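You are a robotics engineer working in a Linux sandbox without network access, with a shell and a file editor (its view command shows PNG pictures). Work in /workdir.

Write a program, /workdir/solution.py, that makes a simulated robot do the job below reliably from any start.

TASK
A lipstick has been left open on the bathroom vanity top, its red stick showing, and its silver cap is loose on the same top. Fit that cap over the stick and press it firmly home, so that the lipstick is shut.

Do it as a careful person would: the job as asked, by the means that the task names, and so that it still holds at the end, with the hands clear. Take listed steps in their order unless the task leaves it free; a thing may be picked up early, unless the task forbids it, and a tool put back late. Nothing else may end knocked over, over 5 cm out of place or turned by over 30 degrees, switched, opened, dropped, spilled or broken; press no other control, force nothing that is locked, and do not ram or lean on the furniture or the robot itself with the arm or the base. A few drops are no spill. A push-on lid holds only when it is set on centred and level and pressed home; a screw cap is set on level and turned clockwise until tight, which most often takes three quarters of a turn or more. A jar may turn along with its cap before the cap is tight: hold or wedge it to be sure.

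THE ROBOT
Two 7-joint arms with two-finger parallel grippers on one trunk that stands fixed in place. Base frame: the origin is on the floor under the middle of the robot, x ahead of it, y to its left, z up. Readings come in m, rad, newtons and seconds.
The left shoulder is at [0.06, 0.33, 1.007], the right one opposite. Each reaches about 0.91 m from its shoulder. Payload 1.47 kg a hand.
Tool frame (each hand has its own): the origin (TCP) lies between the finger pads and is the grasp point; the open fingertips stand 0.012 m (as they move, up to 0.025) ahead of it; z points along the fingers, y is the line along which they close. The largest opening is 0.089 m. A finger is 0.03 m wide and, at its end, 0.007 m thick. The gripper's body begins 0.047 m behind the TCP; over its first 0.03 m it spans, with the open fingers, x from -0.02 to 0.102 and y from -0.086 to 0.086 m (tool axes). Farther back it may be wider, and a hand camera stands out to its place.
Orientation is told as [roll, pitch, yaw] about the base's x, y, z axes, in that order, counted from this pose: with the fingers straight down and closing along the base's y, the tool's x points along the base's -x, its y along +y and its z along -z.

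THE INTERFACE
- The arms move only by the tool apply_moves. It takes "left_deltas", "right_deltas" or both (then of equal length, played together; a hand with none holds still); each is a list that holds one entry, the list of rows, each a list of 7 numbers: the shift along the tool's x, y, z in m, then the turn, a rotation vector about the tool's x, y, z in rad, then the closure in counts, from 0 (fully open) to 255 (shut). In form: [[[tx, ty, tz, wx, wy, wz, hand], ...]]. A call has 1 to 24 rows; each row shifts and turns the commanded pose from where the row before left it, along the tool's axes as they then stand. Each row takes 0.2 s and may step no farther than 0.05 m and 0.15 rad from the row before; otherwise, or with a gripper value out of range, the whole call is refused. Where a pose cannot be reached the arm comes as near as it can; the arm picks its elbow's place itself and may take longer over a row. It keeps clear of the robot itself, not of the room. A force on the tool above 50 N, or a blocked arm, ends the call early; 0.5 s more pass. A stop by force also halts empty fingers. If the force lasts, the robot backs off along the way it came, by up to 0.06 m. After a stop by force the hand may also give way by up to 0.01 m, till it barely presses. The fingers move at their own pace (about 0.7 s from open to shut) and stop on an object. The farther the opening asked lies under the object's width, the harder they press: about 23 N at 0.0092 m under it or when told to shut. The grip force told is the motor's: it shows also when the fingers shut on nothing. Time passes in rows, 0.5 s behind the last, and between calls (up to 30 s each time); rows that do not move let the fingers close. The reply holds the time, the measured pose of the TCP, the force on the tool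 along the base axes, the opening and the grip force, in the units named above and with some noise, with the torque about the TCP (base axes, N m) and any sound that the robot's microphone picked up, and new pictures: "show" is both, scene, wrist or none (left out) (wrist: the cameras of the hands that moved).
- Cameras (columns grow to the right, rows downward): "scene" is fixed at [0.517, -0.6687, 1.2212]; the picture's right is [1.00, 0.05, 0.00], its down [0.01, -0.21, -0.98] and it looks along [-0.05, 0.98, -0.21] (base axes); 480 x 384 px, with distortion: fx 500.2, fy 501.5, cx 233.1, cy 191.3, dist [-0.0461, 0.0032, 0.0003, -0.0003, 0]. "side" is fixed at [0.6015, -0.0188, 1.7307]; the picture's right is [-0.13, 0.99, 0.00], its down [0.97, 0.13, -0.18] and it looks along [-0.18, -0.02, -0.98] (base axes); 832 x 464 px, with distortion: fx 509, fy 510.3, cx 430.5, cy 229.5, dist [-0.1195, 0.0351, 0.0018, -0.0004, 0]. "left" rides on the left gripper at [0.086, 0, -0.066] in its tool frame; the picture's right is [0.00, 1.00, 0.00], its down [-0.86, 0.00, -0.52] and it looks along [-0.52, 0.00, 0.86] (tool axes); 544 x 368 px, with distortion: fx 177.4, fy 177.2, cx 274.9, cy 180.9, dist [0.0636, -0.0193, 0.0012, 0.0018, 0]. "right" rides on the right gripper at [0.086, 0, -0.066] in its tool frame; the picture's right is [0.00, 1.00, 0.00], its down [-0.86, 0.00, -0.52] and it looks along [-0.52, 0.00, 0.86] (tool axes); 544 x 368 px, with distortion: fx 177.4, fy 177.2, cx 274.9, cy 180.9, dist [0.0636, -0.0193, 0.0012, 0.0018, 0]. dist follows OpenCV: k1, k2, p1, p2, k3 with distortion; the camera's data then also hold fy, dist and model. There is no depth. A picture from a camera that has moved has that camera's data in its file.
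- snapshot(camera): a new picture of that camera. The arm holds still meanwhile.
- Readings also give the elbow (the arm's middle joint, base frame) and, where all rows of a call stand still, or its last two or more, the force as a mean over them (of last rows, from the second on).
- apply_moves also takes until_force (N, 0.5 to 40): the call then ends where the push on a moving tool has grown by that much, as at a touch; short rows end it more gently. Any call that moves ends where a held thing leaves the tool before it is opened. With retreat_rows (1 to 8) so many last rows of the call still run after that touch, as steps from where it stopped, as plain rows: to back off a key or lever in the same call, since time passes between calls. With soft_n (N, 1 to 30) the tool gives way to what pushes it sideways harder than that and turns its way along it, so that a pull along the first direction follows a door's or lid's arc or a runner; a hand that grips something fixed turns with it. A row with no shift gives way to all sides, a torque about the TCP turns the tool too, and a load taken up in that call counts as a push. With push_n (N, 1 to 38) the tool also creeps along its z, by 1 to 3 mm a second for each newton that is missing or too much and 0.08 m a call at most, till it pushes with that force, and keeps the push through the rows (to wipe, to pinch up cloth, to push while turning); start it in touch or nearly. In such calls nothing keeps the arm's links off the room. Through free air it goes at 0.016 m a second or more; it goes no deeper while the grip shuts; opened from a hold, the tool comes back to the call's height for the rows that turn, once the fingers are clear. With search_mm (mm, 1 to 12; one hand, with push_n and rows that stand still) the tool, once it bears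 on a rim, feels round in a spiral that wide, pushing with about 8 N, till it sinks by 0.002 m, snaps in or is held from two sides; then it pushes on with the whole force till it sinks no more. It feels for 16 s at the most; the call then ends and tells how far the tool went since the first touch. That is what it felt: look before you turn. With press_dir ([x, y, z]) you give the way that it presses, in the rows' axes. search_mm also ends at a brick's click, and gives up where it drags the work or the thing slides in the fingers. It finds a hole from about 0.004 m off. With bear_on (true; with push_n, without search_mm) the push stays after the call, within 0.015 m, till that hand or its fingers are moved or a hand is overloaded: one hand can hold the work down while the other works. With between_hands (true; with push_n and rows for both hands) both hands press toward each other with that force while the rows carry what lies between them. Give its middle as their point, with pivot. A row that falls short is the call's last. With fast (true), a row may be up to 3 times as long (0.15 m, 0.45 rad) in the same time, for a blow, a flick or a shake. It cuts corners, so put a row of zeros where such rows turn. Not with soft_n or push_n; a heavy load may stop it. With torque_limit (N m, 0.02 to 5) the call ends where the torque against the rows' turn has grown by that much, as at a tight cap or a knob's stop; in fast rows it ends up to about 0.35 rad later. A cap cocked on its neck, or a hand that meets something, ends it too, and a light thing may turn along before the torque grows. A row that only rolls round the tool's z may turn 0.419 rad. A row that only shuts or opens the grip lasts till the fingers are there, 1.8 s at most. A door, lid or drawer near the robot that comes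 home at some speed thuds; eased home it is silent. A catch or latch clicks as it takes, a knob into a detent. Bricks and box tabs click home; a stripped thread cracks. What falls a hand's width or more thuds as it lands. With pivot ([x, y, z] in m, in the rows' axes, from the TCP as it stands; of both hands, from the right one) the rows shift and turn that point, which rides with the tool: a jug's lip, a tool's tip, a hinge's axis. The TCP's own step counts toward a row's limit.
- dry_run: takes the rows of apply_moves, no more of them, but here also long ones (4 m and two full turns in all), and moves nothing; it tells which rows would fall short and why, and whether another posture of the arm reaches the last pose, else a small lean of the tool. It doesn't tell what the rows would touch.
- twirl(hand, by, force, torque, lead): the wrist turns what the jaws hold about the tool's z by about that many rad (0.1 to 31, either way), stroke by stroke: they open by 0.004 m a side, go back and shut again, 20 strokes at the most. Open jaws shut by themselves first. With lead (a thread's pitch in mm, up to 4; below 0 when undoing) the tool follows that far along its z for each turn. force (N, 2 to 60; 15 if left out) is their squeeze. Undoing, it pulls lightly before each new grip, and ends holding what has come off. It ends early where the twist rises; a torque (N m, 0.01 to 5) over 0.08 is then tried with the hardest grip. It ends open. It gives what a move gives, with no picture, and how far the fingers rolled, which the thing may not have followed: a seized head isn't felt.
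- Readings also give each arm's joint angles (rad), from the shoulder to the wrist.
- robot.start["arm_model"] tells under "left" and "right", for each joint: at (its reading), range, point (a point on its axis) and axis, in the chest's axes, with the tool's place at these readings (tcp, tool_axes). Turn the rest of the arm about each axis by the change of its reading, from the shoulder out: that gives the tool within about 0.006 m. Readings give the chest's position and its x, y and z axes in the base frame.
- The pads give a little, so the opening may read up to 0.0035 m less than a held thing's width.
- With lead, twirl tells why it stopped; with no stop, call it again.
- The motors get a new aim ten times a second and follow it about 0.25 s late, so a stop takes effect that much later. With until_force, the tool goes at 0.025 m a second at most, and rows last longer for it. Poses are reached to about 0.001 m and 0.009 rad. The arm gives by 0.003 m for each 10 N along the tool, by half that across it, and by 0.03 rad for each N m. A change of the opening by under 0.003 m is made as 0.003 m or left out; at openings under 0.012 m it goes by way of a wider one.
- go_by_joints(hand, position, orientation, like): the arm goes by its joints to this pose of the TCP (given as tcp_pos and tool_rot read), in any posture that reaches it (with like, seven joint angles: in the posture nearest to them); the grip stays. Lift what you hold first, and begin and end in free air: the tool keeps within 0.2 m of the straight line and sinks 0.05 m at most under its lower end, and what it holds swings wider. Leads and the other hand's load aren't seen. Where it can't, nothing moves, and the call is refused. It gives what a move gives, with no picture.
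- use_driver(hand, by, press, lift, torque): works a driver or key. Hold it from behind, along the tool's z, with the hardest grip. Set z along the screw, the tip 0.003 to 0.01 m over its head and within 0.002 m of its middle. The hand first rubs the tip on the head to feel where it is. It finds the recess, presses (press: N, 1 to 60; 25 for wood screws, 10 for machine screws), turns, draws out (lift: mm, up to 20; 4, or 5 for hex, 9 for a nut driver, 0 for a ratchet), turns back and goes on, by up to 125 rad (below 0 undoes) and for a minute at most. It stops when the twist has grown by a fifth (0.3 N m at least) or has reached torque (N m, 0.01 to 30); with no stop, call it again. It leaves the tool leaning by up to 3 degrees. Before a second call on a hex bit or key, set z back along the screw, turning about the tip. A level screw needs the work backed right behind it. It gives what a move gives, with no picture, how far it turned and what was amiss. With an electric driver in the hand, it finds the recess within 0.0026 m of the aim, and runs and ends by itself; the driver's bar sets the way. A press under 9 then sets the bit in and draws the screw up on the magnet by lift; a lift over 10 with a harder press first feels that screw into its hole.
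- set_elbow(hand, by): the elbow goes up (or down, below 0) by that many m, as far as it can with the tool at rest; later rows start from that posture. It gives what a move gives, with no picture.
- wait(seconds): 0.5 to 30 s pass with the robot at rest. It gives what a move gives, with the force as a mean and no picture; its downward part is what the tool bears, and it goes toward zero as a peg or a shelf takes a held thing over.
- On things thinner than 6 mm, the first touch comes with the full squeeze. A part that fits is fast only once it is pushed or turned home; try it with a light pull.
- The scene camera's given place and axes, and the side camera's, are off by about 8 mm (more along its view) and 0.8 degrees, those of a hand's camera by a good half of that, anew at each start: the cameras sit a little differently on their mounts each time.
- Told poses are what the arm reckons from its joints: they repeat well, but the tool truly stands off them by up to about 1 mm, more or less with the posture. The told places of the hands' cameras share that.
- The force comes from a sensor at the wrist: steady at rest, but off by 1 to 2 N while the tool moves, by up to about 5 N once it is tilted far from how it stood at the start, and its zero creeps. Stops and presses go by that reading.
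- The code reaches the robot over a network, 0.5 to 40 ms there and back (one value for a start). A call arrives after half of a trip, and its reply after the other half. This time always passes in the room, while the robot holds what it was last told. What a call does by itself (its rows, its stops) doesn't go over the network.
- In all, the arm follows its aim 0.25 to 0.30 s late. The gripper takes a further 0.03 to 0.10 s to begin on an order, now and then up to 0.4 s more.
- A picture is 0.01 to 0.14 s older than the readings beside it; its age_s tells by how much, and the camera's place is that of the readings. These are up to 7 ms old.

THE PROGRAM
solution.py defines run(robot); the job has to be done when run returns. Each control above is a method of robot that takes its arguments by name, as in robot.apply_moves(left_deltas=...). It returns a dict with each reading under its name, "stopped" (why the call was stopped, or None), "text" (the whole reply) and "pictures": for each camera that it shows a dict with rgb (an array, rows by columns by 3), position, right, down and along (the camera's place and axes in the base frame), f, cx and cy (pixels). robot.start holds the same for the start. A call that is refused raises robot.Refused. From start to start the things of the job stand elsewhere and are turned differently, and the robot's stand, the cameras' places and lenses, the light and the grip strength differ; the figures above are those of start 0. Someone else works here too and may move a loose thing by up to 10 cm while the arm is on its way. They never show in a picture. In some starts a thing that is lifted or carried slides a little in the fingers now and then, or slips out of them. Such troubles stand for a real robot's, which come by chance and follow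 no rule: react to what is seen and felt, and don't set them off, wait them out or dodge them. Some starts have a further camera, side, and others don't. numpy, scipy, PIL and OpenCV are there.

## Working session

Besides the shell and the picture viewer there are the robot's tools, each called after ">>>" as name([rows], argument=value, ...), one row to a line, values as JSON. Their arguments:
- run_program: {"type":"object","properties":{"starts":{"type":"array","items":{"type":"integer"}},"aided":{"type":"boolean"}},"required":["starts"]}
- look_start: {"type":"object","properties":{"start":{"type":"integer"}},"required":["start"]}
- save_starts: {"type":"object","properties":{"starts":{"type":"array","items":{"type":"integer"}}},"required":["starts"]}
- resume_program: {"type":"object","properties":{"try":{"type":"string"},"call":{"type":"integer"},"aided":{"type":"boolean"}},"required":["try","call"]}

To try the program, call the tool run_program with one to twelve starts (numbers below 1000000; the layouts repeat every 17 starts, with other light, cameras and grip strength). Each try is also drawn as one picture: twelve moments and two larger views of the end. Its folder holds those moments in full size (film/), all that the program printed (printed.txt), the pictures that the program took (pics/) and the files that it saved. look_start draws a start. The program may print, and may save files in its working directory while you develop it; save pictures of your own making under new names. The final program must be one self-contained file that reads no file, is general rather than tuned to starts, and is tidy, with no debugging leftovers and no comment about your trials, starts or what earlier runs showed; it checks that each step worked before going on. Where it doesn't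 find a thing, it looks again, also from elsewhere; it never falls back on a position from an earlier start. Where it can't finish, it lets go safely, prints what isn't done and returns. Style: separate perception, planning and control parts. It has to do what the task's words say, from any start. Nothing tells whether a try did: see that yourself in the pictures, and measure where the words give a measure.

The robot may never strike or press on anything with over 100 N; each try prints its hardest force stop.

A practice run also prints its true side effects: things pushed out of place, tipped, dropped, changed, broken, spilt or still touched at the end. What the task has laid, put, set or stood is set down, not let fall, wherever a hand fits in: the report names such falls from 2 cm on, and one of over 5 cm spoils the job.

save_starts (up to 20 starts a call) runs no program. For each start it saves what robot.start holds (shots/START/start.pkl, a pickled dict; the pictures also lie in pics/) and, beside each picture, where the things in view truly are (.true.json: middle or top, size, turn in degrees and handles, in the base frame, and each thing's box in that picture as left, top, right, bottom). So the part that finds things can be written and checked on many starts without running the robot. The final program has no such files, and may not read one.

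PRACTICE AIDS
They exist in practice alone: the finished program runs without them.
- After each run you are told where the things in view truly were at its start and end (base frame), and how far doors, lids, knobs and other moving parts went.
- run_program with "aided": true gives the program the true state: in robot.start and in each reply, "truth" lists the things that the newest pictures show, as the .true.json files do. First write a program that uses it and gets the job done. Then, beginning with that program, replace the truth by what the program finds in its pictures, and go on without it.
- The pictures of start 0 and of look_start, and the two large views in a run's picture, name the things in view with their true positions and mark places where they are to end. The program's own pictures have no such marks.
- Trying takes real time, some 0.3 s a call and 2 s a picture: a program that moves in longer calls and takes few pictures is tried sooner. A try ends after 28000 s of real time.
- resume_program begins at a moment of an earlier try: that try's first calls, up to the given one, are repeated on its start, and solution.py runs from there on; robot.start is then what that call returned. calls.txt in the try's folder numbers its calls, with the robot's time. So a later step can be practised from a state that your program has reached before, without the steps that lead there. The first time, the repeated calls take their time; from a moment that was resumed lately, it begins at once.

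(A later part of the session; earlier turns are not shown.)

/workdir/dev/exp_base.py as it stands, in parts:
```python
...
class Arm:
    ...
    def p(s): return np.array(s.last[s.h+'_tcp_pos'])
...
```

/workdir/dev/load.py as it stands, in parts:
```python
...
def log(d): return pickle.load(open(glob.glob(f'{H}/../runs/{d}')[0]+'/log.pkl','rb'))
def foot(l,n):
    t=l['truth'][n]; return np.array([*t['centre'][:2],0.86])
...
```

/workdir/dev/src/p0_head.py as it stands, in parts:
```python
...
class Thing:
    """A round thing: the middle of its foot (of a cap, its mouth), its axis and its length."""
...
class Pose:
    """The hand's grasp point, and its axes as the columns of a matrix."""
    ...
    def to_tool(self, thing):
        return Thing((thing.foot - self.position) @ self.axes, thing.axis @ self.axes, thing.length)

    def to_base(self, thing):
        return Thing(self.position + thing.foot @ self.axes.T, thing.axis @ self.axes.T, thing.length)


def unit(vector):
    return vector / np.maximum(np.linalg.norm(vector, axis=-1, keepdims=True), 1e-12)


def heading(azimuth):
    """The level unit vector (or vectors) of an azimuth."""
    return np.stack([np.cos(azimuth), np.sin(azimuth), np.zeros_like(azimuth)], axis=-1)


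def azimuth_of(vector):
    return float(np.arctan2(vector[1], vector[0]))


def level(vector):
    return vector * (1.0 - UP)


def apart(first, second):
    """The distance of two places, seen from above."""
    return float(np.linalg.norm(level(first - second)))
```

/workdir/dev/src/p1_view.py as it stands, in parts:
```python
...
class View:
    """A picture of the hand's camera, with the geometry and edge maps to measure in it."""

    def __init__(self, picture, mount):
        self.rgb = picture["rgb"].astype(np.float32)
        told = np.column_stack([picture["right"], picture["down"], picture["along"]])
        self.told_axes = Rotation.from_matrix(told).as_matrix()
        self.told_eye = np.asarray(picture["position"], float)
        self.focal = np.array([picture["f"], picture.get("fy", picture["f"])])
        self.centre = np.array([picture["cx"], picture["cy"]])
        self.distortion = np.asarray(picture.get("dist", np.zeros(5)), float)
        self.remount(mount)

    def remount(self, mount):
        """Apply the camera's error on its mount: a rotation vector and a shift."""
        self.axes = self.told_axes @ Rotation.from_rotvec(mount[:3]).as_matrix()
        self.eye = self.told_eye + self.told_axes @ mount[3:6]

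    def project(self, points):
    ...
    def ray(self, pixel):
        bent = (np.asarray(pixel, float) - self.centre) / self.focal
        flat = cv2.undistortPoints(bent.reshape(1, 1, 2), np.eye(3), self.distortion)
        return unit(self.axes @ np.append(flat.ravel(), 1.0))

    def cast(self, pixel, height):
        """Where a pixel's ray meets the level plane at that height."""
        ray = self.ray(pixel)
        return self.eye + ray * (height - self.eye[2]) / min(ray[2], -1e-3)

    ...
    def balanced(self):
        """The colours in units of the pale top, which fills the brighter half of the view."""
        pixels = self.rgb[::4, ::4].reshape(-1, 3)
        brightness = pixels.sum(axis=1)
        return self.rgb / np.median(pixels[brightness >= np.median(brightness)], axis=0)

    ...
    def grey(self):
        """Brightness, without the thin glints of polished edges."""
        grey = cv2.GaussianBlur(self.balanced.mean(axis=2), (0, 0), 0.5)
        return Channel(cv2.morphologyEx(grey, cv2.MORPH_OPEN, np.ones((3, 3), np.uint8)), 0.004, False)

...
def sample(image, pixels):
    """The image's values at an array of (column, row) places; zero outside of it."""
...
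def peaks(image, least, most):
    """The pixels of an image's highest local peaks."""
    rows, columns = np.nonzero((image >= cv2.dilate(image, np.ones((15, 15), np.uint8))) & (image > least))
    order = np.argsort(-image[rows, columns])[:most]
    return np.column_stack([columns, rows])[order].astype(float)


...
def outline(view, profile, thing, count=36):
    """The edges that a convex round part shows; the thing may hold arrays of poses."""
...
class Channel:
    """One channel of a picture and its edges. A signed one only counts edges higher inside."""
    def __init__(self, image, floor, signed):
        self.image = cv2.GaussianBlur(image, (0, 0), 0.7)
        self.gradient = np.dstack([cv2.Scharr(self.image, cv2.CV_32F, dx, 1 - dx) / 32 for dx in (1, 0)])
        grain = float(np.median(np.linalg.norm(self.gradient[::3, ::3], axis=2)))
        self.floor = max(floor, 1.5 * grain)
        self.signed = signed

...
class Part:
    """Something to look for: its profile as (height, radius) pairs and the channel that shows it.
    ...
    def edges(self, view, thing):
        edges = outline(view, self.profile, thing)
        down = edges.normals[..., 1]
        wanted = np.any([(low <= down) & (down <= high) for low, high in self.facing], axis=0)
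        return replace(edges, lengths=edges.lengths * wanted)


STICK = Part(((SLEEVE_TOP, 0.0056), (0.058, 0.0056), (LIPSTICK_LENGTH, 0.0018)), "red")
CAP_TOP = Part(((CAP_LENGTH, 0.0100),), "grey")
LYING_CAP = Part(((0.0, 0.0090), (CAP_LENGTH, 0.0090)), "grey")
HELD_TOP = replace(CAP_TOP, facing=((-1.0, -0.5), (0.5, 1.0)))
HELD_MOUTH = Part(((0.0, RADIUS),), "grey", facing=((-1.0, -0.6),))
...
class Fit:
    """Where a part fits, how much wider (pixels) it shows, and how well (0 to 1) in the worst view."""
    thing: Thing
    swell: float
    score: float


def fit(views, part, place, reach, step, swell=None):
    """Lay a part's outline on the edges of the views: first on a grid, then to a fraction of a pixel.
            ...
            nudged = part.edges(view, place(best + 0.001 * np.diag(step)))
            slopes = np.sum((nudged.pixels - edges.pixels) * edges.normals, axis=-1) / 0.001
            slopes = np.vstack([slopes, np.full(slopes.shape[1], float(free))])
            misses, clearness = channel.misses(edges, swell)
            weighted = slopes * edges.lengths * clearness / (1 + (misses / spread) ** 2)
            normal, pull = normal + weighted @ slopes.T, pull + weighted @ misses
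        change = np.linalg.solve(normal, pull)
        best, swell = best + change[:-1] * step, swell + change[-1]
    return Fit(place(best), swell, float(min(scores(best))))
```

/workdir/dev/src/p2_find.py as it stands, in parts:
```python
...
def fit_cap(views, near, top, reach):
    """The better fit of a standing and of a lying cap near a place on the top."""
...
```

View /workdir/view/a.png

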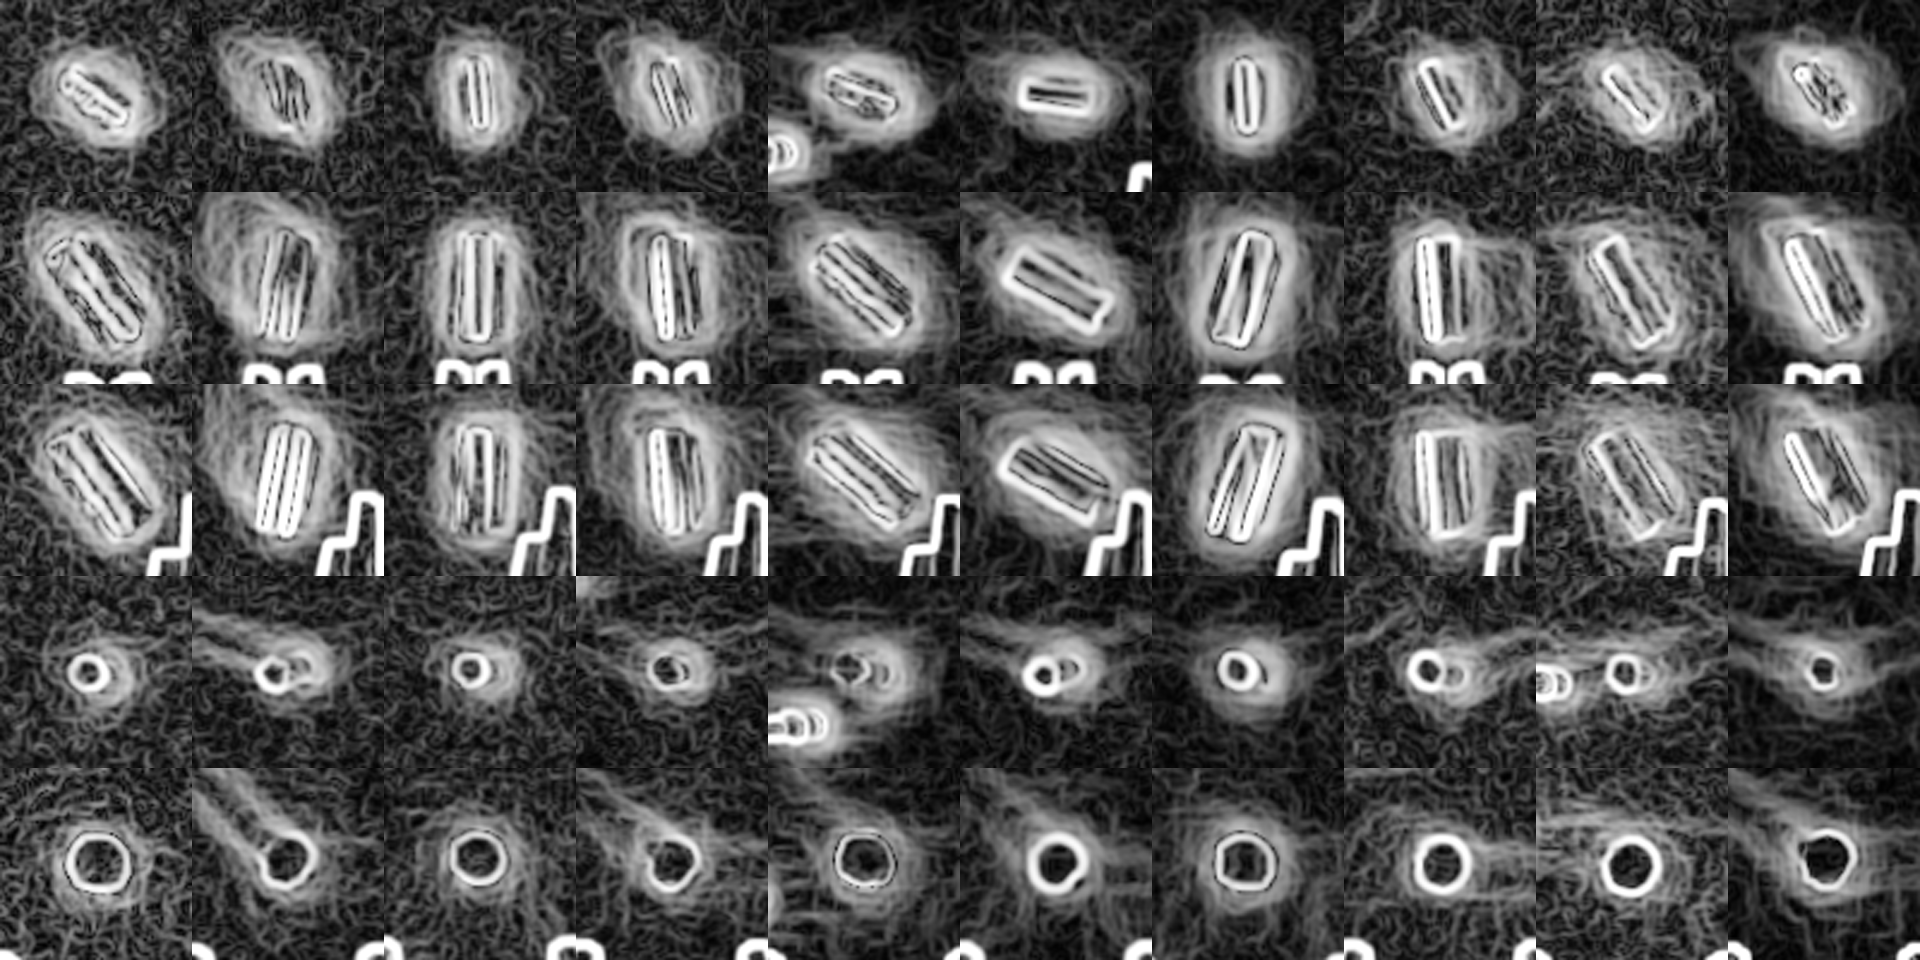

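```bash
cd /workdir/dev; cat > t4.py <<'E'
from load import *
import load
D=pickle.load(open('cal.pkl','rb'))
DATA={s:{l['tag']:l for l in log(f'006_start{s}')} for s in range(7,17)}
def mk(sig,fl,gm):
    def score(self,edges,swell=0.0):
        if not hasattr(self,'hp'):
            self.hp=self.gradient-cv2.GaussianBlur(self.gradient,(0,0),sig) if sig else self.gradient
            self.f2=max(fl,gm*float(np.median(np.linalg.norm(self.hp[::3,::3],axis=2))))
        g=sample(self.hp,edges.pixels+swell*edges.normals); inw=-np.sum(g*edges.normals,-1); p=np.sum(g**2,-1)
        ev=(2*inw**2-p)/(p+self.f2**2)
        return np.sum(ev*edges.lengths,-1)/np.maximum(edges.lengths.sum(-1),1e-6)
    return score
for sig,fl,gm,r in [(0,.004,1.5,.009),(0,.015,1.5,.009),(2.5,.003,1.5,.009),(2.5,.006,1.5,.009),(2.5,.003,1.5,.0105),(4,.006,1.5,.009),(4,.006,1.5,.0105)]:
    Channel.score=mk(sig,fl,gm); load.LYING_CAP=Part(((0.,r),(.047,r)),'grey')
    R=[]
    for s,by in DATA.items():
        m,lip=D[s]; row=[]
        for ts,tt in ((('capA','capB'),'capA'),(('lyA','lyB'),'lyD')):
            V=[View(by[t]['pic'],m) for t in ts]; C=foot(by[tt],'lipstick cap'); yaw=np.radians(by[tt]['truth']['lipstick cap']['yaw']+90)
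            a,b=fit_cap(V,C+[.006,-.005,0],lip[2],0.02)
            row+=[a.score,b.score]
            if tt=='capA': row+=[1e3*apart(a.thing.foot,C)]
            else:
                d=(b.thing.middle-C)*1e3; row+=[d@heading(yaw),d@heading(yaw+np.pi/2),np.degrees((azimuth_of(b.thing.axis)-yaw+np.pi/2)%np.pi-np.pi/2)]
        R.append(row)
    R=np.array(R).T; print(sig,fl,gm,r)
    for n,x in zip('st:disc st:rod st:err ly:disc ly:rod along across yaw'.split(),R): print('   %8s'%n,x)
E
python t4.py
```

```text
0 0.004 1.5 0.009
    st:disc [0.93 0.83 0.92 0.67 0.81 0.94 0.9  0.96 0.97 0.82]
     st:rod [0.23 0.42 0.22 0.37 0.22 0.34 0.3  0.26 0.37 0.33]
     st:err [1.41 0.99 0.73 0.36 0.14 1.3  1.22 1.66 2.03 1.34]
    ly:disc [0.27 0.09 0.16 0.2  0.21 0.15 0.3  0.27 0.23 0.16]
     ly:rod [0.57 0.45 0.69 0.73 0.6  0.69 0.58 0.75 0.73 0.71]
      along [-1.38  1.51  0.2  -0.83  0.02 -0.79 -3.53 -1.57 -1.45  0.74]
     across [ 6.27 -8.11 -5.16 -7.28  6.36  0.97  9.86 -6.72 -3.28 -6.95]
        yaw [ 0.14  1.98  3.27  0.09 -3.06  0.27 19.11  0.48 -1.41  0.75]
0 0.015 1.5 0.009
    st:disc [0.89 0.75 0.87 0.61 0.62 0.91 0.83 0.94 0.96 0.74]
     st:rod [0.2  0.33 0.13 0.22 0.13 0.24 0.08 0.2  0.27 0.26]
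     st:err [1.41 1.   0.73 0.34 0.14 1.3  1.22 1.66 2.03 1.34]
    ly:disc [0.21 0.15 0.16 0.09 0.14 0.11 0.29 0.16 0.18 0.13]
     ly:rod [0.51 0.37 0.65 0.66 0.5  0.6  0.62 0.67 0.67 0.63]
      along [-1.38  1.51  0.2  -1.1   3.18 -0.79  0.66 -1.57 -1.45  0.74]
     across [ 6.27 -8.11 -5.16 -7.21 -5.83  0.97 -3.11 -6.72 -3.28 -6.95]
        yaw [ 0.14  1.98  3.27 -0.02 -0.61  0.27  1.69  0.48 -1.41  0.75]
2.5 0.003 1.5 0.009
    st:disc [0.83 0.48 0.87 0.48 0.71 0.85 0.85 0.9  0.92 0.66]
     st:rod [0.18 0.14 0.08 0.08 0.22 0.02 0.07 0.17 0.19 0.1 ]
     st:err [1.41 0.98 0.73 0.34 0.13 1.3  1.22 1.66 2.03 1.34]
    ly:disc [0.15 0.08 0.03 0.13 0.1  0.11 0.23 0.14 0.07 0.1 ]
     ly:rod [0.15 0.59 0.57 0.53 0.58 0.58 0.4  0.54 0.46 0.43]
      along [-2.58  0.02  1.14  0.1   3.18 -0.9  -0.84 -1.5  -1.1   0.43]
     across [-3.1   2.14  2.9   5.08 -5.83  0.88  0.09 -1.95 -0.95 -3.15]
        yaw [ 1.12  1.25 -0.17 -4.47 -0.61  0.48 -0.8   3.35 -5.52  6.65]
2.5 0.006 1.5 0.009
    st:disc [0.83 0.47 0.86 0.46 0.66 0.83 0.82 0.9  0.92 0.64]
     st:rod [0.18 0.12 0.07 0.06 0.03 0.02 0.07 0.16 0.18 0.1 ]
     st:err [1.41 0.98 0.73 0.34 0.13 1.3  1.22 1.66 2.03 1.34]
    ly:disc [0.15 0.06 0.03 0.1  0.01 0.13 0.13 0.17 0.07 0.11]
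     ly:rod [0.14 0.57 0.56 0.38 0.5  0.54 0.39 0.52 0.46 0.4 ]
      along [-2.58  0.02  1.14  0.4   3.18 -0.9  -0.84 -1.5  -1.1   0.43]
     across [-3.1   2.14  2.9   2.01 -5.83  0.88  0.09 -1.95 -0.95 -3.15]
        yaw [  1.12   1.25  -0.17 -10.5   -0.61   0.48  -0.8    3.35  -5.52   6.65]
2.5 0.003 1.5 0.0105
    st:disc [0.83 0.48 0.87 0.48 0.71 0.85 0.85 0.9  0.92 0.66]
     st:rod [0.19 0.17 0.16 0.18 0.18 0.14 0.26 0.25 0.04 0.14]
     st:err [1.41 0.98 0.73 0.34 0.13 1.3  1.22 1.66 2.03 1.34]
    ly:disc [0.15 0.08 0.03 0.13 0.1  0.11 0.23 0.14 0.07 0.1 ]
     ly:rod [0.45 0.51 0.63 0.53 0.41 0.66 0.74 0.58 0.39 0.44]
      along [-2.27  0.11  0.38  0.08  0.47 -0.85 -1.28 -1.4  -1.34  0.3 ]
     across [ 3.95  2.32 -5.17 -2.41 -1.85 -0.02  5.99 -1.81 -0.42  1.72]
        yaw [ -0.08   1.4    2.65  -3.43   0.92   0.57   1.77   2.17  -8.23 -11.36]
4 0.006 1.5 0.009
    st:disc [0.87 0.54 0.89 0.46 0.76 0.87 0.87 0.92 0.94 0.69]
     st:rod [0.16 0.13 0.05 0.11 0.17 0.04 0.08 0.16 0.19 0.09]
     st:err [1.41 1.01 0.73 0.34 0.12 1.3  1.22 1.66 2.03 1.34]
    ly:disc [0.15 0.11 0.08 0.02 0.06 0.14 0.14 0.17 0.17 0.19]
     ly:rod [0.28 0.56 0.63 0.48 0.53 0.5  0.67 0.53 0.47 0.41]
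      along [-2.58  0.52  0.2   0.5   3.18 -0.9   0.66 -1.5  -1.03  0.57]
     across [-3.1   2.18 -5.16  5.89 -5.83  0.88 -3.11 -1.95  0.46  0.12]
        yaw [ 1.12  1.05  3.27 -3.71 -0.61  0.48  1.69  3.35 -7.14 -5.24]
4 0.006 1.5 0.0105
    st:disc [0.87 0.54 0.89 0.46 0.76 0.87 0.87 0.92 0.94 0.69]
     st:rod [0.18 0.27 0.22 0.18 0.23 0.22 0.24 0.21 0.23 0.13]
     st:err [1.41 1.01 0.73 0.34 0.12 1.3  1.22 1.66 2.03 1.34]
    ly:disc [0.15 0.11 0.08 0.02 0.06 0.14 0.14 0.17 0.17 0.19]
     ly:rod [0.48 0.56 0.68 0.53 0.45 0.64 0.73 0.58 0.38 0.44]
      along [-6.04  1.41  0.38 -0.38  3.5  -0.85 -1.28 -1.4  -1.34  0.37]
     across [-4.87  5.55 -5.17 -7.31 -5.48 -0.02  5.99 -1.81 -0.42 -3.51]
        yaw [-0.67  1.19  2.65 -0.37 -0.72  0.57  1.77  2.17 -8.23  0.68]
```

```bash
cd /workdir/dev; cat > t5.py <<'E'
from load import *
D=pickle.load(open('cal.pkl','rb'))
DATA={s:{l['tag']:l for l in log(f'006_start{s}')} for s in range(7,17)}
def lying(views,near,top,reach,sig,fl,side,endw):
    half=round(reach*1000)+32
    y,x=np.mgrid[-half:half+1,-half:half+1]*0.001
    plane=level(near)+np.dstack([x,y,np.full(x.shape,top+RADIUS)])
    F=[]
    for v in views:
        patch=sample(v.grey.image,v.project(plane))
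        gy,gx=np.gradient(patch-cv2.GaussianBlur(patch,(0,0),sig))
        g=gx+1j*gy; F.append(g**2/(abs(g)**2+fl**2))
    F=np.mean(F,0); best=(-9,)
    ky,kx=np.mgrid[-32:33,-32:33]*0.001
    for a in np.arange(0,np.pi,np.pi/45):
        u,w=np.abs(kx*np.cos(a)+ky*np.sin(a)),np.abs(ky*np.cos(a)-kx*np.sin(a))
        body=(u<.022)&(w<.0115); ends=(u>=.022)&(u<.026)&(w<.009); sides=(u<.022)&(w>.014)&(w<.02)
        K=body/body.sum()-endw*ends/ends.sum()-side*sides/sides.sum()
        S=cv2.filter2D(-(F*np.exp(-2j*a)).real,-1,K)[32:-32,32:-32]
        i=np.unravel_index(S.argmax(),S.shape)
        if S[i]>best[0]: best=(S[i],plane[32:-32,32:-32][i],a)
    return best
for P in [(2.5,.003,0,.5),(2.5,.003,.5,.5),(2.5,.003,1,.5),(4,.003,.5,.5),(1.5,.002,.5,.5),(1.5,.002,1,.5),(2.5,.006,.5,.5)]:
    R=[]
    for s,by in DATA.items():
        m,lip=D[s]; row=[]
        for ts,tt in ((('capA','capB'),'capA'),(('lyA','lyB'),'lyD'),(('lyingA',),'lyD')):
            V=[View(by[t]['pic'],m) for t in ts]; C=foot(by[tt],'lipstick cap'); yaw=np.radians(by[tt]['truth']['lipstick cap']['yaw']+90)
            b=lying(V,C+[.006,-.005,0],lip[2],0.02,*P)
            row+=[b[0]]
            if tt!='capA':
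                d=(b[1]-C)*1e3; row+=[d@heading(yaw),d@heading(yaw+np.pi/2),np.degrees((b[2]-yaw+np.pi/2)%np.pi-np.pi/2)]
        R.append(row)
    R=np.array(R).T; print(P)
    for n,x in zip('st:rod ly:rod along across yaw far:rod along across yaw'.split(),R): print('   %8s'%n,x)
E
time python t5.py
```

```text
(2.5, 0.003, 0, 0.5)
     st:rod [0.32 0.22 0.24 0.21 0.25 0.21 0.23 0.21 0.25 0.27]
     ly:rod [0.55 0.71 0.69 0.74 0.56 0.75 0.69 0.82 0.58 0.67]
      along [-1.38 -0.73  0.67 -1.6   4.    1.   -1.82 -1.4   0.27  0.82]
     across [-4.01  3.53 -4.42  3.23 -5.39 -0.03  1.3  -0.22  1.39  2.08]
        yaw [ 0. -2.  2.  2. -4.  0.  3. -4.  0. -4.]
    far:rod [0.35 0.5  0.76 0.58 0.52 0.71 0.76 0.68 0.58 0.51]
      along [ 0.85  0.75  1.26  1.23  4.58  1.03 -0.83  0.   -0.29  0.97]
     across [-4.03  1.85  0.64 -1.87  2.84  0.96  1.14  0.    2.22  4.91]
        yaw [  4.  -6.  -2.  -2.  -8.   0.   3.  -4.   0. -12.]
(2.5, 0.003, 0.5, 0.5)
     st:rod [0.32 0.24 0.25 0.26 0.26 0.25 0.27 0.25 0.25 0.28]
     ly:rod [0.43 0.6  0.53 0.56 0.44 0.6  0.52 0.65 0.48 0.54]
      along [-4.06 -0.36  0.67 -1.6   4.    1.   -2.18 -1.4   0.27  1.56]
     across [-3.09  4.46 -4.42  3.23 -5.39 -0.03  5.41 -0.22  1.39  2.75]
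        yaw [-12.   2.   2.   2.  -4.   0.   3.   0.   0.  -4.]
    far:rod [0.35 0.45 0.65 0.49 0.46 0.58 0.58 0.63 0.55 0.49]
      along [-0.99  1.12  0.95  0.87  4.58  1.14 -0.36  0.   -0.29  0.97]
     across [-9.38  2.78 -0.31 -0.5   2.84  3.96  4.11  0.    2.22  4.91]
        yaw [ -8.  -6.  -2.  -2.  -8.  -4.  -5.  -4.  -4. -12.]
(2.5, 0.003, 1, 0.5)
     st:rod [0.34 0.29 0.32 0.31 0.28 0.33 0.34 0.35 0.31 0.32]
     ly:rod [0.33 0.49 0.36 0.39 0.33 0.47 0.36 0.52 0.38 0.41]
      along [ -4.52  -0.36   0.67  -1.83   4.     1.07  -2.02 -26.02   0.27   0.89]
     across [ -4.43   4.46  -4.42   6.83  -5.39   1.96   6.4  -12.     1.39   3.49]
        yaw [-12.   2.   2.  10.  -4.   4.   3. -84.   0.  -8.]
    far:rod [0.42 0.4  0.56 0.41 0.4  0.48 0.46 0.57 0.53 0.48]
      along [-0.99  1.12  0.95  1.37  4.58  1.14 -0.05 -0.22 -0.29  0.97]
     across [-9.38  2.78 -0.31  0.37  2.84  3.96  6.08  1.4   2.22  4.91]
        yaw [ -8.  -6.  -2.  -2.  -8.   0.   3.   0.  -4. -12.]
(4, 0.003, 0.5, 0.5)
     st:rod [0.33 0.27 0.33 0.3  0.28 0.28 0.32 0.29 0.32 0.29]
     ly:rod [0.52 0.57 0.62 0.58 0.48 0.58 0.55 0.66 0.49 0.55]
      along [-5.88 -0.91  0.67 -1.46  4.17  0.07 -1.46 -1.47 -0.56  0.97]
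     across [-6.2   5.76 -4.42  5.46 -6.37  2.   -2.81  4.78  0.83  4.91]
        yaw [ 0. -2.  2. -2.  0.  4. -1. -4.  0. -4.]
    far:rod [0.4  0.49 0.72 0.5  0.44 0.61 0.68 0.67 0.6  0.52]
      along [-2.32  1.12  1.26  1.5   4.58  1.14 -0.47 -1.03 -0.56  0.97]
     across [-8.92  2.78  0.64  2.6   2.84  3.96 -2.96  1.98  0.83  4.91]
        yaw [ -8.  -6.   2.  -6.  -8.  -4.   3.   0.   0. -12.]
(1.5, 0.002, 0.5, 0.5)
     st:rod [0.29 0.21 0.22 0.22 0.23 0.22 0.24 0.24 0.21 0.27]
     ly:rod [0.37 0.57 0.5  0.54 0.43 0.6  0.51 0.66 0.49 0.52]
      along [-4.06 -0.73 -0.02 -1.23  1.16  1.   -2.18 -1.4   0.27  0.74]
     across [-3.09  3.53  3.16  1.87 -0.81 -0.03  5.41 -0.22  1.39  0.67]
        yaw [-12.  -2.   2.   2.   0.   0.   3.   0.   0.  -4.]
    far:rod [0.3  0.36 0.61 0.42 0.45 0.5  0.58 0.56 0.53 0.41]
      along [ 0.42  0.75  1.26  0.87  3.94  1.1  -0.36  0.   -0.29  0.22]
     across [-3.13  1.85  0.64 -0.5   0.69  2.96  4.11  0.    2.22  4.24]
        yaw [  4.  -6.  -2.  -2.  -8.  -4.  -1.  -4.  -4. -12.]
(1.5, 0.002, 1, 0.5)
     st:rod [0.29 0.26 0.26 0.3  0.24 0.29 0.27 0.33 0.28 0.29]
     ly:rod [0.3  0.5  0.37 0.41 0.34 0.49 0.37 0.55 0.42 0.44]
      along [-4.06 -0.36 -0.02 -0.37  2.32  1.   -3.12 -1.4   0.27  0.74]
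     across [-3.09  4.46  3.16  1.37 -1.62 -0.03 -0.52 -0.22  1.39  0.67]
        yaw [-12.   2.   2.  -2.   0.   0.  -5.   0.   0.  -4.]
    far:rod [0.38 0.32 0.55 0.37 0.42 0.44 0.51 0.52 0.52 0.39]
      along [-4.1   0.75  0.95  1.37  3.94  1.1  -0.36 -0.22 -0.29  0.22]
     across [-7.56  1.85 -0.31  0.37  0.69  2.96  4.11  1.4   2.22  4.24]
        yaw [-20.  -6.  -2.  -2.  -8.   0.  -1.  -4.  -4. -12.]
(2.5, 0.006, 0.5, 0.5)
     st:rod [0.28 0.19 0.2  0.22 0.23 0.21 0.23 0.21 0.2  0.25]
     ly:rod [0.41 0.58 0.47 0.54 0.4  0.53 0.5  0.62 0.45 0.5 ]
      along [-3.18 -0.36  0.67 -1.6   4.    0.   -2.44 -1.4   0.27  0.89]
     across [-4.89  4.46 -4.42  3.23 -5.39  0.   -2.65 -0.22  1.39  3.49]
        yaw [-8.  2.  2.  2. -4.  0. -1.  0.  0. -8.]
    far:rod [0.29 0.34 0.61 0.41 0.39 0.45 0.52 0.53 0.47 0.4 ]
      along [-1.43  1.12  1.26  0.87  4.58  1.1  -0.67  0.   -0.29  0.97]
     across [-8.48  2.78  0.64 -0.5   2.84  2.96  2.13  0.    2.22  4.91]
        yaw [ -8.  -6.  -2.  -2.  -8.   0.   3.  -4.   0. -12.]
real	0m12.577s
user	0m12.369s
sys	0m0.340s
```

```bash
cd /workdir/dev; python - <<'E'
s=open('src/p1_view.py').read()
s=s.replace('''LYING_CAP = Part(((0.0, 0.0090), (CAP_LENGTH, 0.0090)), "grey")
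''','')
s=s.replace('''    def __init__(self, picture, mount):
        self.rgb = picture["rgb"].astype(np.float32)
''','''    def __init__(self, picture, mount):
        self.picture = picture
''')
s=s.replace('''        self.axes = self.told_axes @ Rotation.from_rotvec(mount[:3]).as_matrix()
        self.eye = self.told_eye + self.told_axes @ mount[3:6]
''','''        self.mount = mount
        self.axes = self.told_axes @ Rotation.from_rotvec(mount[:3]).as_matrix()
        self.eye = self.told_eye + self.told_axes @ mount[3:]

    def without(self, thing):
        """The same view with a thing painted out."""
        rim = outline(self, ((0.0, RADIUS + 0.003), (thing.length + 0.003, RADIUS)), thing).pixels
        mask = np.zeros(self.picture["rgb"].shape[:2], np.uint8)
        cv2.fillConvexPoly(mask, cv2.convexHull(rim.round().astype(np.int32)), 1)
        rgb = cv2.inpaint(np.ascontiguousarray(self.picture["rgb"], np.uint8), mask, 5, cv2.INPAINT_TELEA)
        return View({**self.picture, "rgb": rgb}, self.mount)
''')
s=s.replace('''        pixels = self.rgb[::4, ::4].reshape(-1, 3)
        brightness = pixels.sum(axis=1)
        return self.rgb / np.median''','''        rgb = self.picture["rgb"].astype(np.float32)
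        pixels = rgb[::4, ::4].reshape(-1, 3)
        brightness = pixels.sum(axis=1)
        return rgb / np.median''')
s=s.replace('''    """Where a part fits, how much wider (pixels) it shows, and how well (0 to 1) in the worst view."""
    thing: Thing
    swell: float
    score: float
''','''    """Where a thing fits, how well (0 to 1) in the worst view, and how much wider (pixels) it shows."""
    thing: Thing
    score: float
    swell: float = 0.0
''')
s=s.replace("return Fit(place(best), swell, float(min(scores(best))))","return Fit(place(best), float(min(scores(best))), swell)")
open('src/p1_view.py','w').write(s)
E
cat > src/p2_find.py <<'E'
def fit_standing(views, part, thing, reach):
    """Find an upright thing near a place, at that place's height."""
    def place(shift):
        return replace(thing, foot=thing.foot + shift @ np.eye(2, 3))

    return fit(views, part, place, (reach, reach), (0.001, 0.001))


def fit_lying_cap(views, near, reach):
    """Find a lying cap near a place by the streaks along it and the edges across its ends."""
    pad = 30
    half = round(reach * 1000) + pad
    y, x = np.mgrid[-half:half + 1, -half:half + 1] / 1000
    plane = near + np.dstack([x, y, np.zeros_like(x)])
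    grain = 0
    for view in views:
        patch = sample(view.grey.image, view.project(plane))
        down, across = np.gradient(patch - cv2.GaussianBlur(patch, (0, 0), 2.0))
        slope = across + 1j * down
        grain += slope ** 2 / (np.abs(slope) ** 2 + 0.0025 ** 2) / len(views)

    offsets = (x + 1j * y)[half - pad:half + pad + 1, half - pad:half + pad + 1]
    fits = []
    for azimuth in np.arange(0, np.pi, np.pi / 45):
        turned = offsets * np.exp(-1j * azimuth)
        beyond, aside = np.abs(turned.real) - CAP_LENGTH / 2, np.abs(turned.imag) - RADIUS
        body = (beyond < -0.0015) & (aside < 0.001)
        ends = (beyond < 0.0025) & (aside < -0.0015) & ~body
        kernel = body / body.sum() - 0.5 * ends / ends.sum()
        scores = cv2.filter2D(-(grain * np.exp(-2j * azimuth)).real, -1, kernel)[pad:-pad, pad:-pad]
        middle = plane[pad:-pad, pad:-pad].reshape(-1, 3)[np.argmax(scores)]
        axis = heading(azimuth)
        fits.append(Fit(Thing(middle - axis * CAP_LENGTH / 2, axis, CAP_LENGTH), float(scores.max())))
    return max(fits, key=lambda each: each.score)


def fit_cap(views, near, top, reach):
    """The better fit of a standing and of a lying cap near a place on the top."""
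    spot = level(near) + top * UP
    standing = fit_standing(views, CAP_TOP, Thing(spot, UP, CAP_LENGTH), reach)
    lying = fit_lying_cap(views, spot + RADIUS * UP, reach)
    return standing if standing.score > lying.score else lying


def end_darkness(view, cap):
    """How much darker than the cap's surroundings the middle of its foot end is (0 to 1)."""
    slack = np.linspace(-0.005, 0.005, 7)
    places = [cap.at(along) + aside * np.cross(UP, cap.axis) for along, aside in product(slack, slack)]
    around = cap.middle + 0.045 * heading(np.linspace(0, 2 * np.pi, 24))
    end, surroundings = (sample(view.grey.image, view.project(np.array(p))) for p in (places, around))
    return 1 - float(end.min() / np.median(surroundings))


def red_spots(view):
    """The pixels of small red things."""
    red = view.red.image
    return peaks(cv2.GaussianBlur(red, (0, 0), 1.5) - cv2.GaussianBlur(red, (0, 0), 8), 0.08, 8)


def lone_spots(view):
    """The pixels of small things on a plain surface, in the half that the fingers leave free."""
    power = np.sum(view.grey.gradient ** 2, axis=2)
    busy = power / (power + (2 * view.grey.floor) ** 2)
    radii = np.hypot(*np.mgrid[-32:33, -32:33])
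    inner, ring = radii < 11, (radii > 24) & (radii < 32)
    kernel = inner / inner.sum() - 1.2 * ring / ring.sum()
    return peaks(cv2.filter2D(busy, -1, kernel)[:len(busy) // 2], 0.03, 10)


def crossings(first, second, spots, gap):
    """The points at which the rays through the spots of two views meet, within a gap."""
    for one, other in product(spots(first), spots(second)):
        rays = np.column_stack([first.ray(one), -second.ray(other)])
        ranges = np.linalg.lstsq(rays, second.eye - first.eye, rcond=None)[0]
        points = first.eye + ranges[0] * rays[:, 0], second.eye - ranges[1] * rays[:, 1]
        if 0.1 < min(ranges) and max(ranges) < 0.7 and np.linalg.norm(points[0] - points[1]) < gap:
            yield (points[0] + points[1]) / 2


def fit_stick(views, middle):
    """The fit of an upright, open lipstick whose stick's middle is near that point; or None."""
    found = fit_standing(views, STICK, Thing(middle - STICK_MIDDLE * UP, UP, LIPSTICK_LENGTH), 0.008)
    return found if found.score > 0.7 and abs(found.swell + 0.4) < 1.2 else None


def best_thing(fits):
    best = max(filter(None, fits), key=lambda each: each.score, default=None)
    return best and best.thing


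def find_stick(view, top):
    """An open lipstick that stands on the top anywhere in the view; or None."""
    return best_thing(fit_stick([view], view.cast(pixel, top + STICK_MIDDLE)) for pixel in red_spots(view))


def triangulate_stick(first, second):
    """An open lipstick that two views agree on, at whatever height; or None."""
    return best_thing(fit_stick([view], point) for point in crossings(first, second, red_spots, 0.012)
                      for view in (first, second))


def likely_caps(first, second, top):
    """The places where two views agree on something like the cap, the most likely first."""
    points = [p for p in crossings(first, second, lone_spots, 0.025) if -0.05 < p[2] - top < 0.09]
    fits = [fit_cap([first, second], first.cast(first.project(p), top + 0.02), top, 0.03) for p in points]
    return [each.thing.middle for each in sorted(fits, key=lambda each: -each.score) if each.score > 0.3]


def calibrate(sightings, point):
    """The camera's error on its mount and the place of a point, from (view, pixel) sightings of it.

    Also gives the largest miss that remains, in pixels.
    """
    usual_error = np.array([0.008, 0.008, 0.008, 0.004, 0.004, 0.008])
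    noise = 0.25

    def residuals(values):
        for view, _ in sightings:
            view.remount(values[:6])
        misses = [(view.project(values[6:]) - pixel) / noise for view, pixel in sightings]
        return np.concatenate([*misses, values[:6] / usual_error])

    solved = least_squares(residuals, np.append(np.zeros(6), point), x_scale=1e-3, loss="soft_l1")
    misses = noise * np.linalg.norm(solved.fun[:-6].reshape(-1, 2), axis=1)
    return solved.x[:6], solved.x[6:], float(misses.max())


def fit_held_top(view, pose, held, swell):
    """Find the top of the held cap, which may have slid in the fingers."""
    cap = pose.to_base(held)

    def place(shift):
        return replace(cap, foot=cap.foot + shift)

    return fit([view], HELD_TOP, place, (0.005, 0.005, 0.008), (0.0005, 0.0005, 0.002), swell)


def fit_held_mouth(view, pose, cap):
    """Find how the held cap has swung about its top, between the flat finger pads."""
    swing = np.cross(pose.axes[:, 1], cap.axis)

    def place(angle):
        axis = cap.axis * np.cos(angle) + swing * np.sin(angle)
        return Thing(cap.top - axis * CAP_LENGTH, axis, CAP_LENGTH)

    return fit([view], HELD_MOUTH, place, (0.18,), (0.01,), swell=0.0)


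E
cat > t6.py <<'E'
from load import *
D=pickle.load(open('cal.pkl','rb'))
for s in range(7,17):
    by={l['tag']:l for l in log(f'006_start{s}')}; m,lip=D[s]
    V={t:View(by[t]['pic'],m) for t in by}; P={t:Pose(by[t]['p'],by[t]['R']) for t in by}
    C=foot(by['capA'],'lipstick cap'); C[2]=lip[2]
    g=fit_standing([V['grip']],HELD_TOP,Thing(C,UP,.047),.004); held=P['grip'].to_tool(g.thing)
    a=fit_standing([V['at']],CAP_TOP,Thing(C,UP,.047),.004)
    print(s,'at',(a.thing.foot-C)[:2]*1e3,'%.2f %.2f'%(a.score,a.swell),'grip',(g.thing.foot-C)[:2]*1e3,'%.2f %.2f'%(g.score,g.swell),'held',held.foot*1e3,held.axis*1e3)
    for t in ('grip','lift','hover0','hover1','hover2'):
        f=fit_held_top(V[t],P[t],held,g.swell); h=fit_held_mouth(V[t],P[t],f.thing); n=P[t].to_tool(h.thing)
        c0=P[t].to_base(held); u=unit(level(P[t].axes[:,2])); B=np.array([u,np.cross(UP,u),UP])
        print('    %7s top'%t,B@(f.thing.top-c0.top)*1e3,'%.2f'%f.score,'mouth',B@(h.thing.foot-c0.foot)*1e3,'%.2f'%h.score,'tilt %.1f'%np.degrees((h.thing.axis-c0.axis)@u),by[t]['truth']['lipstick cap']['tilt'])
E
time python t6.py
```

```text
7 at [-0.46 -1.51] 0.73 -0.75 grip [-0.32 -1.48] 0.59 -0.66 held [-21.27   1.05  34.12] [ 500.35   -2.6  -865.82]
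       grip top [-0.13 -0.03 -0.2 ] 0.60 mouth [-0.28 -0.03 -0.2 ] 0.96 tilt 0.2 0
       lift top [-0.21  0.1  -0.23] 0.64 mouth [-0.56  0.1  -0.22] 0.92 tilt 0.4 0
     hover0 top [-0.27 -0.01 -0.6 ] 0.65 mouth [-0.27 -0.01 -0.6 ] 0.88 tilt 0.0 0
     hover1 top [-0.12  0.05 -0.21] 0.63 mouth [-0.38  0.06 -0.21] 0.54 tilt 0.3 0
     hover2 top [-0.31 -0.09 -0.07] 0.61 mouth [-0.18 -0.09 -0.07] 0.66 tilt -0.1 0
8 at [0.33 1.03] 0.94 0.13 grip [0.24 0.67] 0.66 -0.44 held [-20.56   0.1   34.8 ] [ 501.21   -1.73 -865.32]
       grip top [-0.02  0.   -0.03] 0.66 mouth [-0.15  0.   -0.03] 0.84 tilt 0.2 0
       lift top [ 0.16 -0.04  0.05] 0.65 mouth [ 0.09 -0.04  0.05] 0.96 tilt 0.1 0
     hover0 top [ 0.28  0.07 -0.01] 0.68 mouth [ 0.22  0.07 -0.01] 0.95 tilt 0.1 0
     hover1 top [-0.03 -0.1  -0.16] 0.68 mouth [-0.03 -0.1  -0.16] 0.94 tilt -0.0 0
     hover2 top [0.89 0.39 0.81] 0.66 mouth [0.96 0.39 0.81] 0.46 tilt -0.1 0
9 at [0.23 0.59] 0.73 -0.15 grip [0.29 0.36] 0.55 -0.26 held [-19.73  -0.43  34.05] [ 502.94    1.73 -864.32]
       grip top [ 0.13 -0.01  0.25] 0.54 mouth [ 0.08 -0.01  0.25] 0.95 tilt 0.1 0
       lift top [-1.07  0.14 -1.25] 0.64 mouth [-0.51  0.14 -1.25] 0.90 tilt -0.7 0
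     hover0 top [-1.71  0.35 -2.56] 0.57 mouth [-1.03  0.35 -2.56] 0.86 tilt -0.8 0
     hover1 top [-1.29  0.36 -1.94] 0.62 mouth [-0.63  0.36 -1.94] 0.49 tilt -0.8 0
     hover2 top [-1.15  0.46 -1.02] 0.63 mouth [-0.35  0.46 -1.02] 0.67 tilt -1.0 0
10 at [ 0.34 -0.48] 0.95 -0.08 grip [ 0.06 -0.39] 0.60 -0.46 held [-21.35   0.71  35.23] [ 502.94   -2.59 -864.32]
       grip top [-0.01  0.   -0.02] 0.60 mouth [-0.22  0.   -0.02] 0.94 tilt 0.3 0
       lift top [ 0.28 -0.33  1.6 ] 0.60 mouth [-0.41 -0.33  1.6 ] 0.97 tilt 0.8 0
     hover0 top [-0.28 -0.26 -0.36] 0.65 mouth [-0.31 -0.26 -0.36] 0.98 tilt 0.0 0
     hover1 top [-0.16 -0.17  0.75] 0.71 mouth [-1.23 -0.17  0.77] 0.95 tilt 1.3 1
     hover2 top [ 0.25 -0.28  1.08] 0.68 mouth [-0.77 -0.28  1.1 ] 0.55 tilt 1.2 1
11 at [ 0.01 -0.43] 0.91 0.17 grip [-0.12 -0.1 ] 0.66 -0.03 held [-19.95   1.01  34.84] [ 502.08   -3.46 -864.82]
       grip top [-0.11 -0.   -0.18] 0.67 mouth [-0.21 -0.   -0.18] 0.98 tilt 0.1 0
       lift top [-0.1  -0.06 -0.51] 0.68 mouth [ 0.14 -0.06 -0.51] 0.98 tilt -0.3 0
     hover0 top [-0.19  0.29  0.16] 0.47 mouth [0.03 0.29 0.16] 0.97 tilt -0.3 0
     hover1 top [-0.44 -0.03 -0.31] 0.69 mouth [-0.16 -0.04 -0.31] 0.91 tilt -0.3 0
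     hover2 top [-0.4   0.21 -0.26] 0.73 mouth [ 0.02  0.21 -0.26] 0.58 tilt -0.5 0
12 at [-0.41 -1.14] 0.96 -0.13 grip [-0.31 -1.45] 0.67 -0.53 held [-21.54   0.65  33.03] [ 501.21    0.   -865.32]
       grip top [ 0.03 -0.01  0.05] 0.67 mouth [-0.54 -0.01  0.05] 0.81 tilt 0.7 0
       lift top [-0.09 -0.27  0.59] 0.67 mouth [-0.44 -0.27  0.59] 0.94 tilt 0.4 0
     hover0 top [-0.37 -0.15  0.07] 0.66 mouth [-0.59 -0.16  0.07] 0.94 tilt 0.3 0
     hover1 top [-0.51  0.06 -0.01] 0.66 mouth [-0.8   0.06 -0.01] 0.86 tilt 0.4 0
     hover2 top [-0.14 -0.18  0.19] 0.66 mouth [-0.1  -0.18  0.19] 0.43 tilt -0.0 0
13 at [-0.96  1.16] 0.89 -0.56 grip [-0.71  1.81] 0.57 -0.09 held [-20.65  -1.57  35.78] [ 500.35   -3.46 -865.82]
       grip top [-2.03  0.06 -3.05] 0.63 mouth [-1.38  0.06 -3.05] 0.99 tilt -0.8 0
       lift top [-2.02 -0.07 -2.82] 0.66 mouth [-1.24 -0.08 -2.82] 0.98 tilt -1.0 0
     hover0 top [-2.45 -0.19 -3.07] 0.66 mouth [-1.55 -0.2  -3.07] 0.98 tilt -1.1 0
     hover1 top [-2.07 -0.15 -2.3 ] 0.61 mouth [-1.59 -0.15 -2.3 ] 0.90 tilt -0.6 0
     hover2 top [-2.13 -0.15 -2.43] 0.58 mouth [-1.48 -0.15 -2.43] 0.47 tilt -0.8 0
14 at [-0.83 -1.05] 0.94 -0.18 grip [-0.7  -1.21] 0.63 -0.35 held [-20.85   0.45  33.5 ] [ 501.21   -4.33 -865.31]
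       grip top [-0.01  0.   -0.01] 0.63 mouth [-0.63  0.01 -0.01] 0.87 tilt 0.8 0
       lift top [ 0.41 -0.13  0.56] 0.65 mouth [-0.09 -0.12  0.57] 0.96 tilt 0.6 0
     hover0 top [0.76 0.24 0.87] 0.67 mouth [0.15 0.24 0.87] 0.95 tilt 0.7 0
     hover1 top [-0.14  0.1  -0.15] 0.67 mouth [-0.55  0.1  -0.15] 0.91 tilt 0.5 0
     hover2 top [-0.42  0.06  0.1 ] 0.68 mouth [5.78 0.06 0.5 ] 0.75 tilt -7.6 0
15 at [-1.65 -0.18] 0.92 0.51 grip [-2.06 -0.41] 0.73 -0.18 held [-22.12  -0.58  33.6 ] [ 502.94   -1.73 -864.32]
       grip top [0. 0. 0.] 0.73 mouth [-0.15  0.    0.  ] 0.94 tilt 0.2 0
       lift top [ 0.44 -0.29  1.06] 0.72 mouth [-0.09 -0.28  1.06] 0.97 tilt 0.7 0
     hover0 top [ 0.33 -0.07  0.4 ] 0.74 mouth [ 0.07 -0.07  0.4 ] 0.96 tilt 0.3 0
     hover1 top [-0.06  0.    0.48] 0.72 mouth [-0.35  0.    0.48] 0.92 tilt 0.4 0
     hover2 top [ 0.47 -0.11  0.46] 0.72 mouth [ 0.35 -0.11  0.46] 0.57 tilt 0.1 0
16 at [ 1.1  -0.59] 0.97 0.33 grip [ 0.41 -0.02] 0.70 -0.34 held [-20.48   0.9   35.12] [ 501.21    1.73 -865.32]
       grip top [-0.01  0.   -0.01] 0.70 mouth [-0.24 -0.   -0.01] 0.90 tilt 0.3 0
       lift top [ 0.29 -0.04  0.92] 0.70 mouth [ 0.27 -0.04  0.92] 0.99 tilt 0.0 0
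     hover0 top [-0.56 -0.   -0.1 ] 0.70 mouth [-0.4 -0.  -0.1] 0.99 tilt -0.2 0
     hover1 top [-0.44 -0.04 -0.64] 0.70 mouth [-0.28 -0.04 -0.63] 0.96 tilt -0.2 0
     hover2 top [-0.07 -0.09 -0.36] 0.70 mouth [ 0.18 -0.09 -0.36] 0.62 tilt -0.3 0
real	0m2.841s
user	0m2.651s
sys	0m0.295s
```

```bash
cd /workdir; ls runs/003_start0 runs/004_start3; cut -c1-200 runs/003_start0/printed.txt | tail -22; echo; cut -c1-200 runs/004_start3/printed.txt | tail -30
```

```text
runs/003_start0:
calls.txt
film
film.png
log.pkl
pics
printed.txt
solution.py

runs/004_start3:
calls.txt
film
film.png
log.pkl
pics
printed.txt
solution.py
       ('ick', [0.668, 0.058, 0.893], 0, [0.86, 0.926]) ('cap', [0.668, 0.057, 0.93], 5, [0.906, 0.955])
push1 t 22.1 p [0.6692 0.0582 0.9446] e [-0.4 -0.4  3. ] er [ 4. -1. -2.] F [1.0, 0.3, 3.2] T [0.12, -0.1, 0.0] op 0.0206 gf 22.3 []
       ('ick', [0.667, 0.058, 0.893], 1, [0.86, 0.926]) ('cap', [0.667, 0.057, 0.93], 4, [0.906, 0.955])
push2 t 23.2 p [0.6696 0.0584 0.9444] e [ 0.  -0.2  4.3] er [ 6. -3. -2.] F [0.5, 0.0, 5.5] T [0.1, -0.06, 0.0] op 0.0206 gf 22.6 []
       ('ick', [0.668, 0.058, 0.893], 0, [0.86, 0.926]) ('cap', [0.668, 0.057, 0.93], 4, [0.906, 0.954])
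push3 t 24.4 p [0.6697 0.0586 0.9444] e [0.1 0.  5.8] er [ 6. -3. -2.] F [0.0, -1.0, 6.7] T [0.07, -0.03, 0.01] op 0.0206 gf 22.6 []
       ('ick', [0.668, 0.058, 0.893], 0, [0.86, 0.926]) ('cap', [0.668, 0.057, 0.93], 4, [0.906, 0.954])
push4 t 25.5 p [0.6697 0.0585 0.9443] e [ 0.1 -0.1  7.2] er [ 7. -4. -2.] F [0.8, 0.3, 6.6] T [0.12, -0.1, 0.0] op 0.0206 gf 23.2 []
       ('ick', [0.668, 0.058, 0.893], 0, [0.86, 0.926]) ('cap', [0.668, 0.057, 0.93], 4, [0.906, 0.954])
push5 t 26.7 p [0.6691 0.0576 0.936 ] e [-0.5 -1.   0.4] er [ 0.  5. -3.] F [0.0, -0.7, 0.6] T [0.08, 0.02, 0.03] op 0.0206 gf 23.3 []
       ('ick', [0.665, 0.056, 0.893], 1, [0.86, 0.926]) ('cap', [0.668, 0.056, 0.921], 5, [0.897, 0.946])
push6 t 27.8 p [0.6688 0.0577 0.9336] e [-0.8 -0.9 -0.5] er [ 0.  5. -3.] F [-0.2, -0.7, 0.2] T [0.09, -0.03, 0.02] op 0.0206 gf 22.4 []
       ('ick', [0.665, 0.056, 0.893], 0, [0.86, 0.926]) ('cap', [0.667, 0.056, 0.919], 5, [0.895, 0.944])
push7 t 29.0 p [0.6688 0.0577 0.9327] e [-0.8 -0.9  0.1] er [ 0.  5. -3.] F [-0.2, -0.2, 0.6] T [0.01, -0.01, -0.02] op 0.0206 gf 22.9 []
       ('ick', [0.665, 0.056, 0.893], 0, [0.86, 0.926]) ('cap', [0.667, 0.056, 0.918], 5, [0.894, 0.943])
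push8 t 30.1 p [0.6688 0.0576 0.9306] e [-0.8 -1.  -0.5] er [ 0.  5. -3.] F [-0.1, -0.3, 0.4] T [0.02, -0.01, -0.01] op 0.0206 gf 22.7 []
       ('ick', [0.665, 0.056, 0.893], 1, [0.86, 0.926]) ('cap', [0.667, 0.056, 0.916], 5, [0.892, 0.941])
push9 t 31.2 p [0.6688 0.0577 0.9296] e [-0.8 -0.9 -0. ] er [ 0.  5. -3.] F [0.2, -0.6, -0.2] T [0.09, -0.03, 0.03] op 0.0206 gf 23.1 []
       ('ick', [0.664, 0.055, 0.893], 0, [0.86, 0.926]) ('cap', [0.666, 0.056, 0.917], 6, [0.892, 0.942])
eased t 32.2 p [0.6676 0.0567 0.9292] e [-1.2 -1.  -0.4] er [ 0.  5. -3.] F [0.2, -0.8, 0.0] T [0.12, 0.0, 0.05] op 0.0206 gf 22.8 []
open t 33.3 p [0.6676 0.0566 0.9292] e [-1.2 -1.1 -0.4] er [ 0.  5. -3.] F [0.1, -0.8, 0.0] T [0.12, -0.01, 0.05] op 0.0536 gf 0.0 []
       ('ick', [0.663, 0.054, 0.893], 0, [0.86, 0.926]) ('cap', [0.663, 0.054, 0.911], 0, [0.888, 0.935])

grip force 27.5
CHANGE lift 26.1 ('lipstick cap', True) [-1.4  0.1 -0.5] 0 -> 3 op 0.0206
SETDOWN
set t 33.2 p [ 0.5812 -0.0905  0.9004] e [0. 0. 0.] er [0. 0. 0.] F [-0.2, -0.3, 0.4] T [0.02, -0.06, 0.0] op 0.0206 gf 27.7 ["stopped in row 1 (right hand): the force on the tool changed by as much a
       ('ick', [0.734, 0.032, 0.893], 0, [0.86, 0.926]) ('cap', [0.58, -0.091, 0.884], 3, [0.86, 0.908])
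CHANGE released 34.4 ('lipstick cap', False) [-1. -2.  0.] 0 -> 0 op 0.0536
       ('ick', [0.734, 0.032, 0.893], 0, [0.86, 0.926]) ('cap', [0.579, -0.092, 0.883], 0, [0.86, 0.907])
grip force 28.1
CHANGE before 41.2 ('lipstick cap', True) [-97.5  35.   52.1] 0 -> 90 op 0.0
CHANGE over 42.7 ('lipstick cap', True) [-81.1  10.8 -54.1] 90 -> 90 op 0.0
LOST
       ('ick', [0.734, 0.032, 0.893], 0, [0.86, 0.926]) ('cap', [0.618, -0.082, 0.871], 90, [0.856, 0.885])
CHANGE lost 45.0 ('lipstick cap', False) [ 39.  10. -12.] 0 -> 90 op 0.0889
LYING
```

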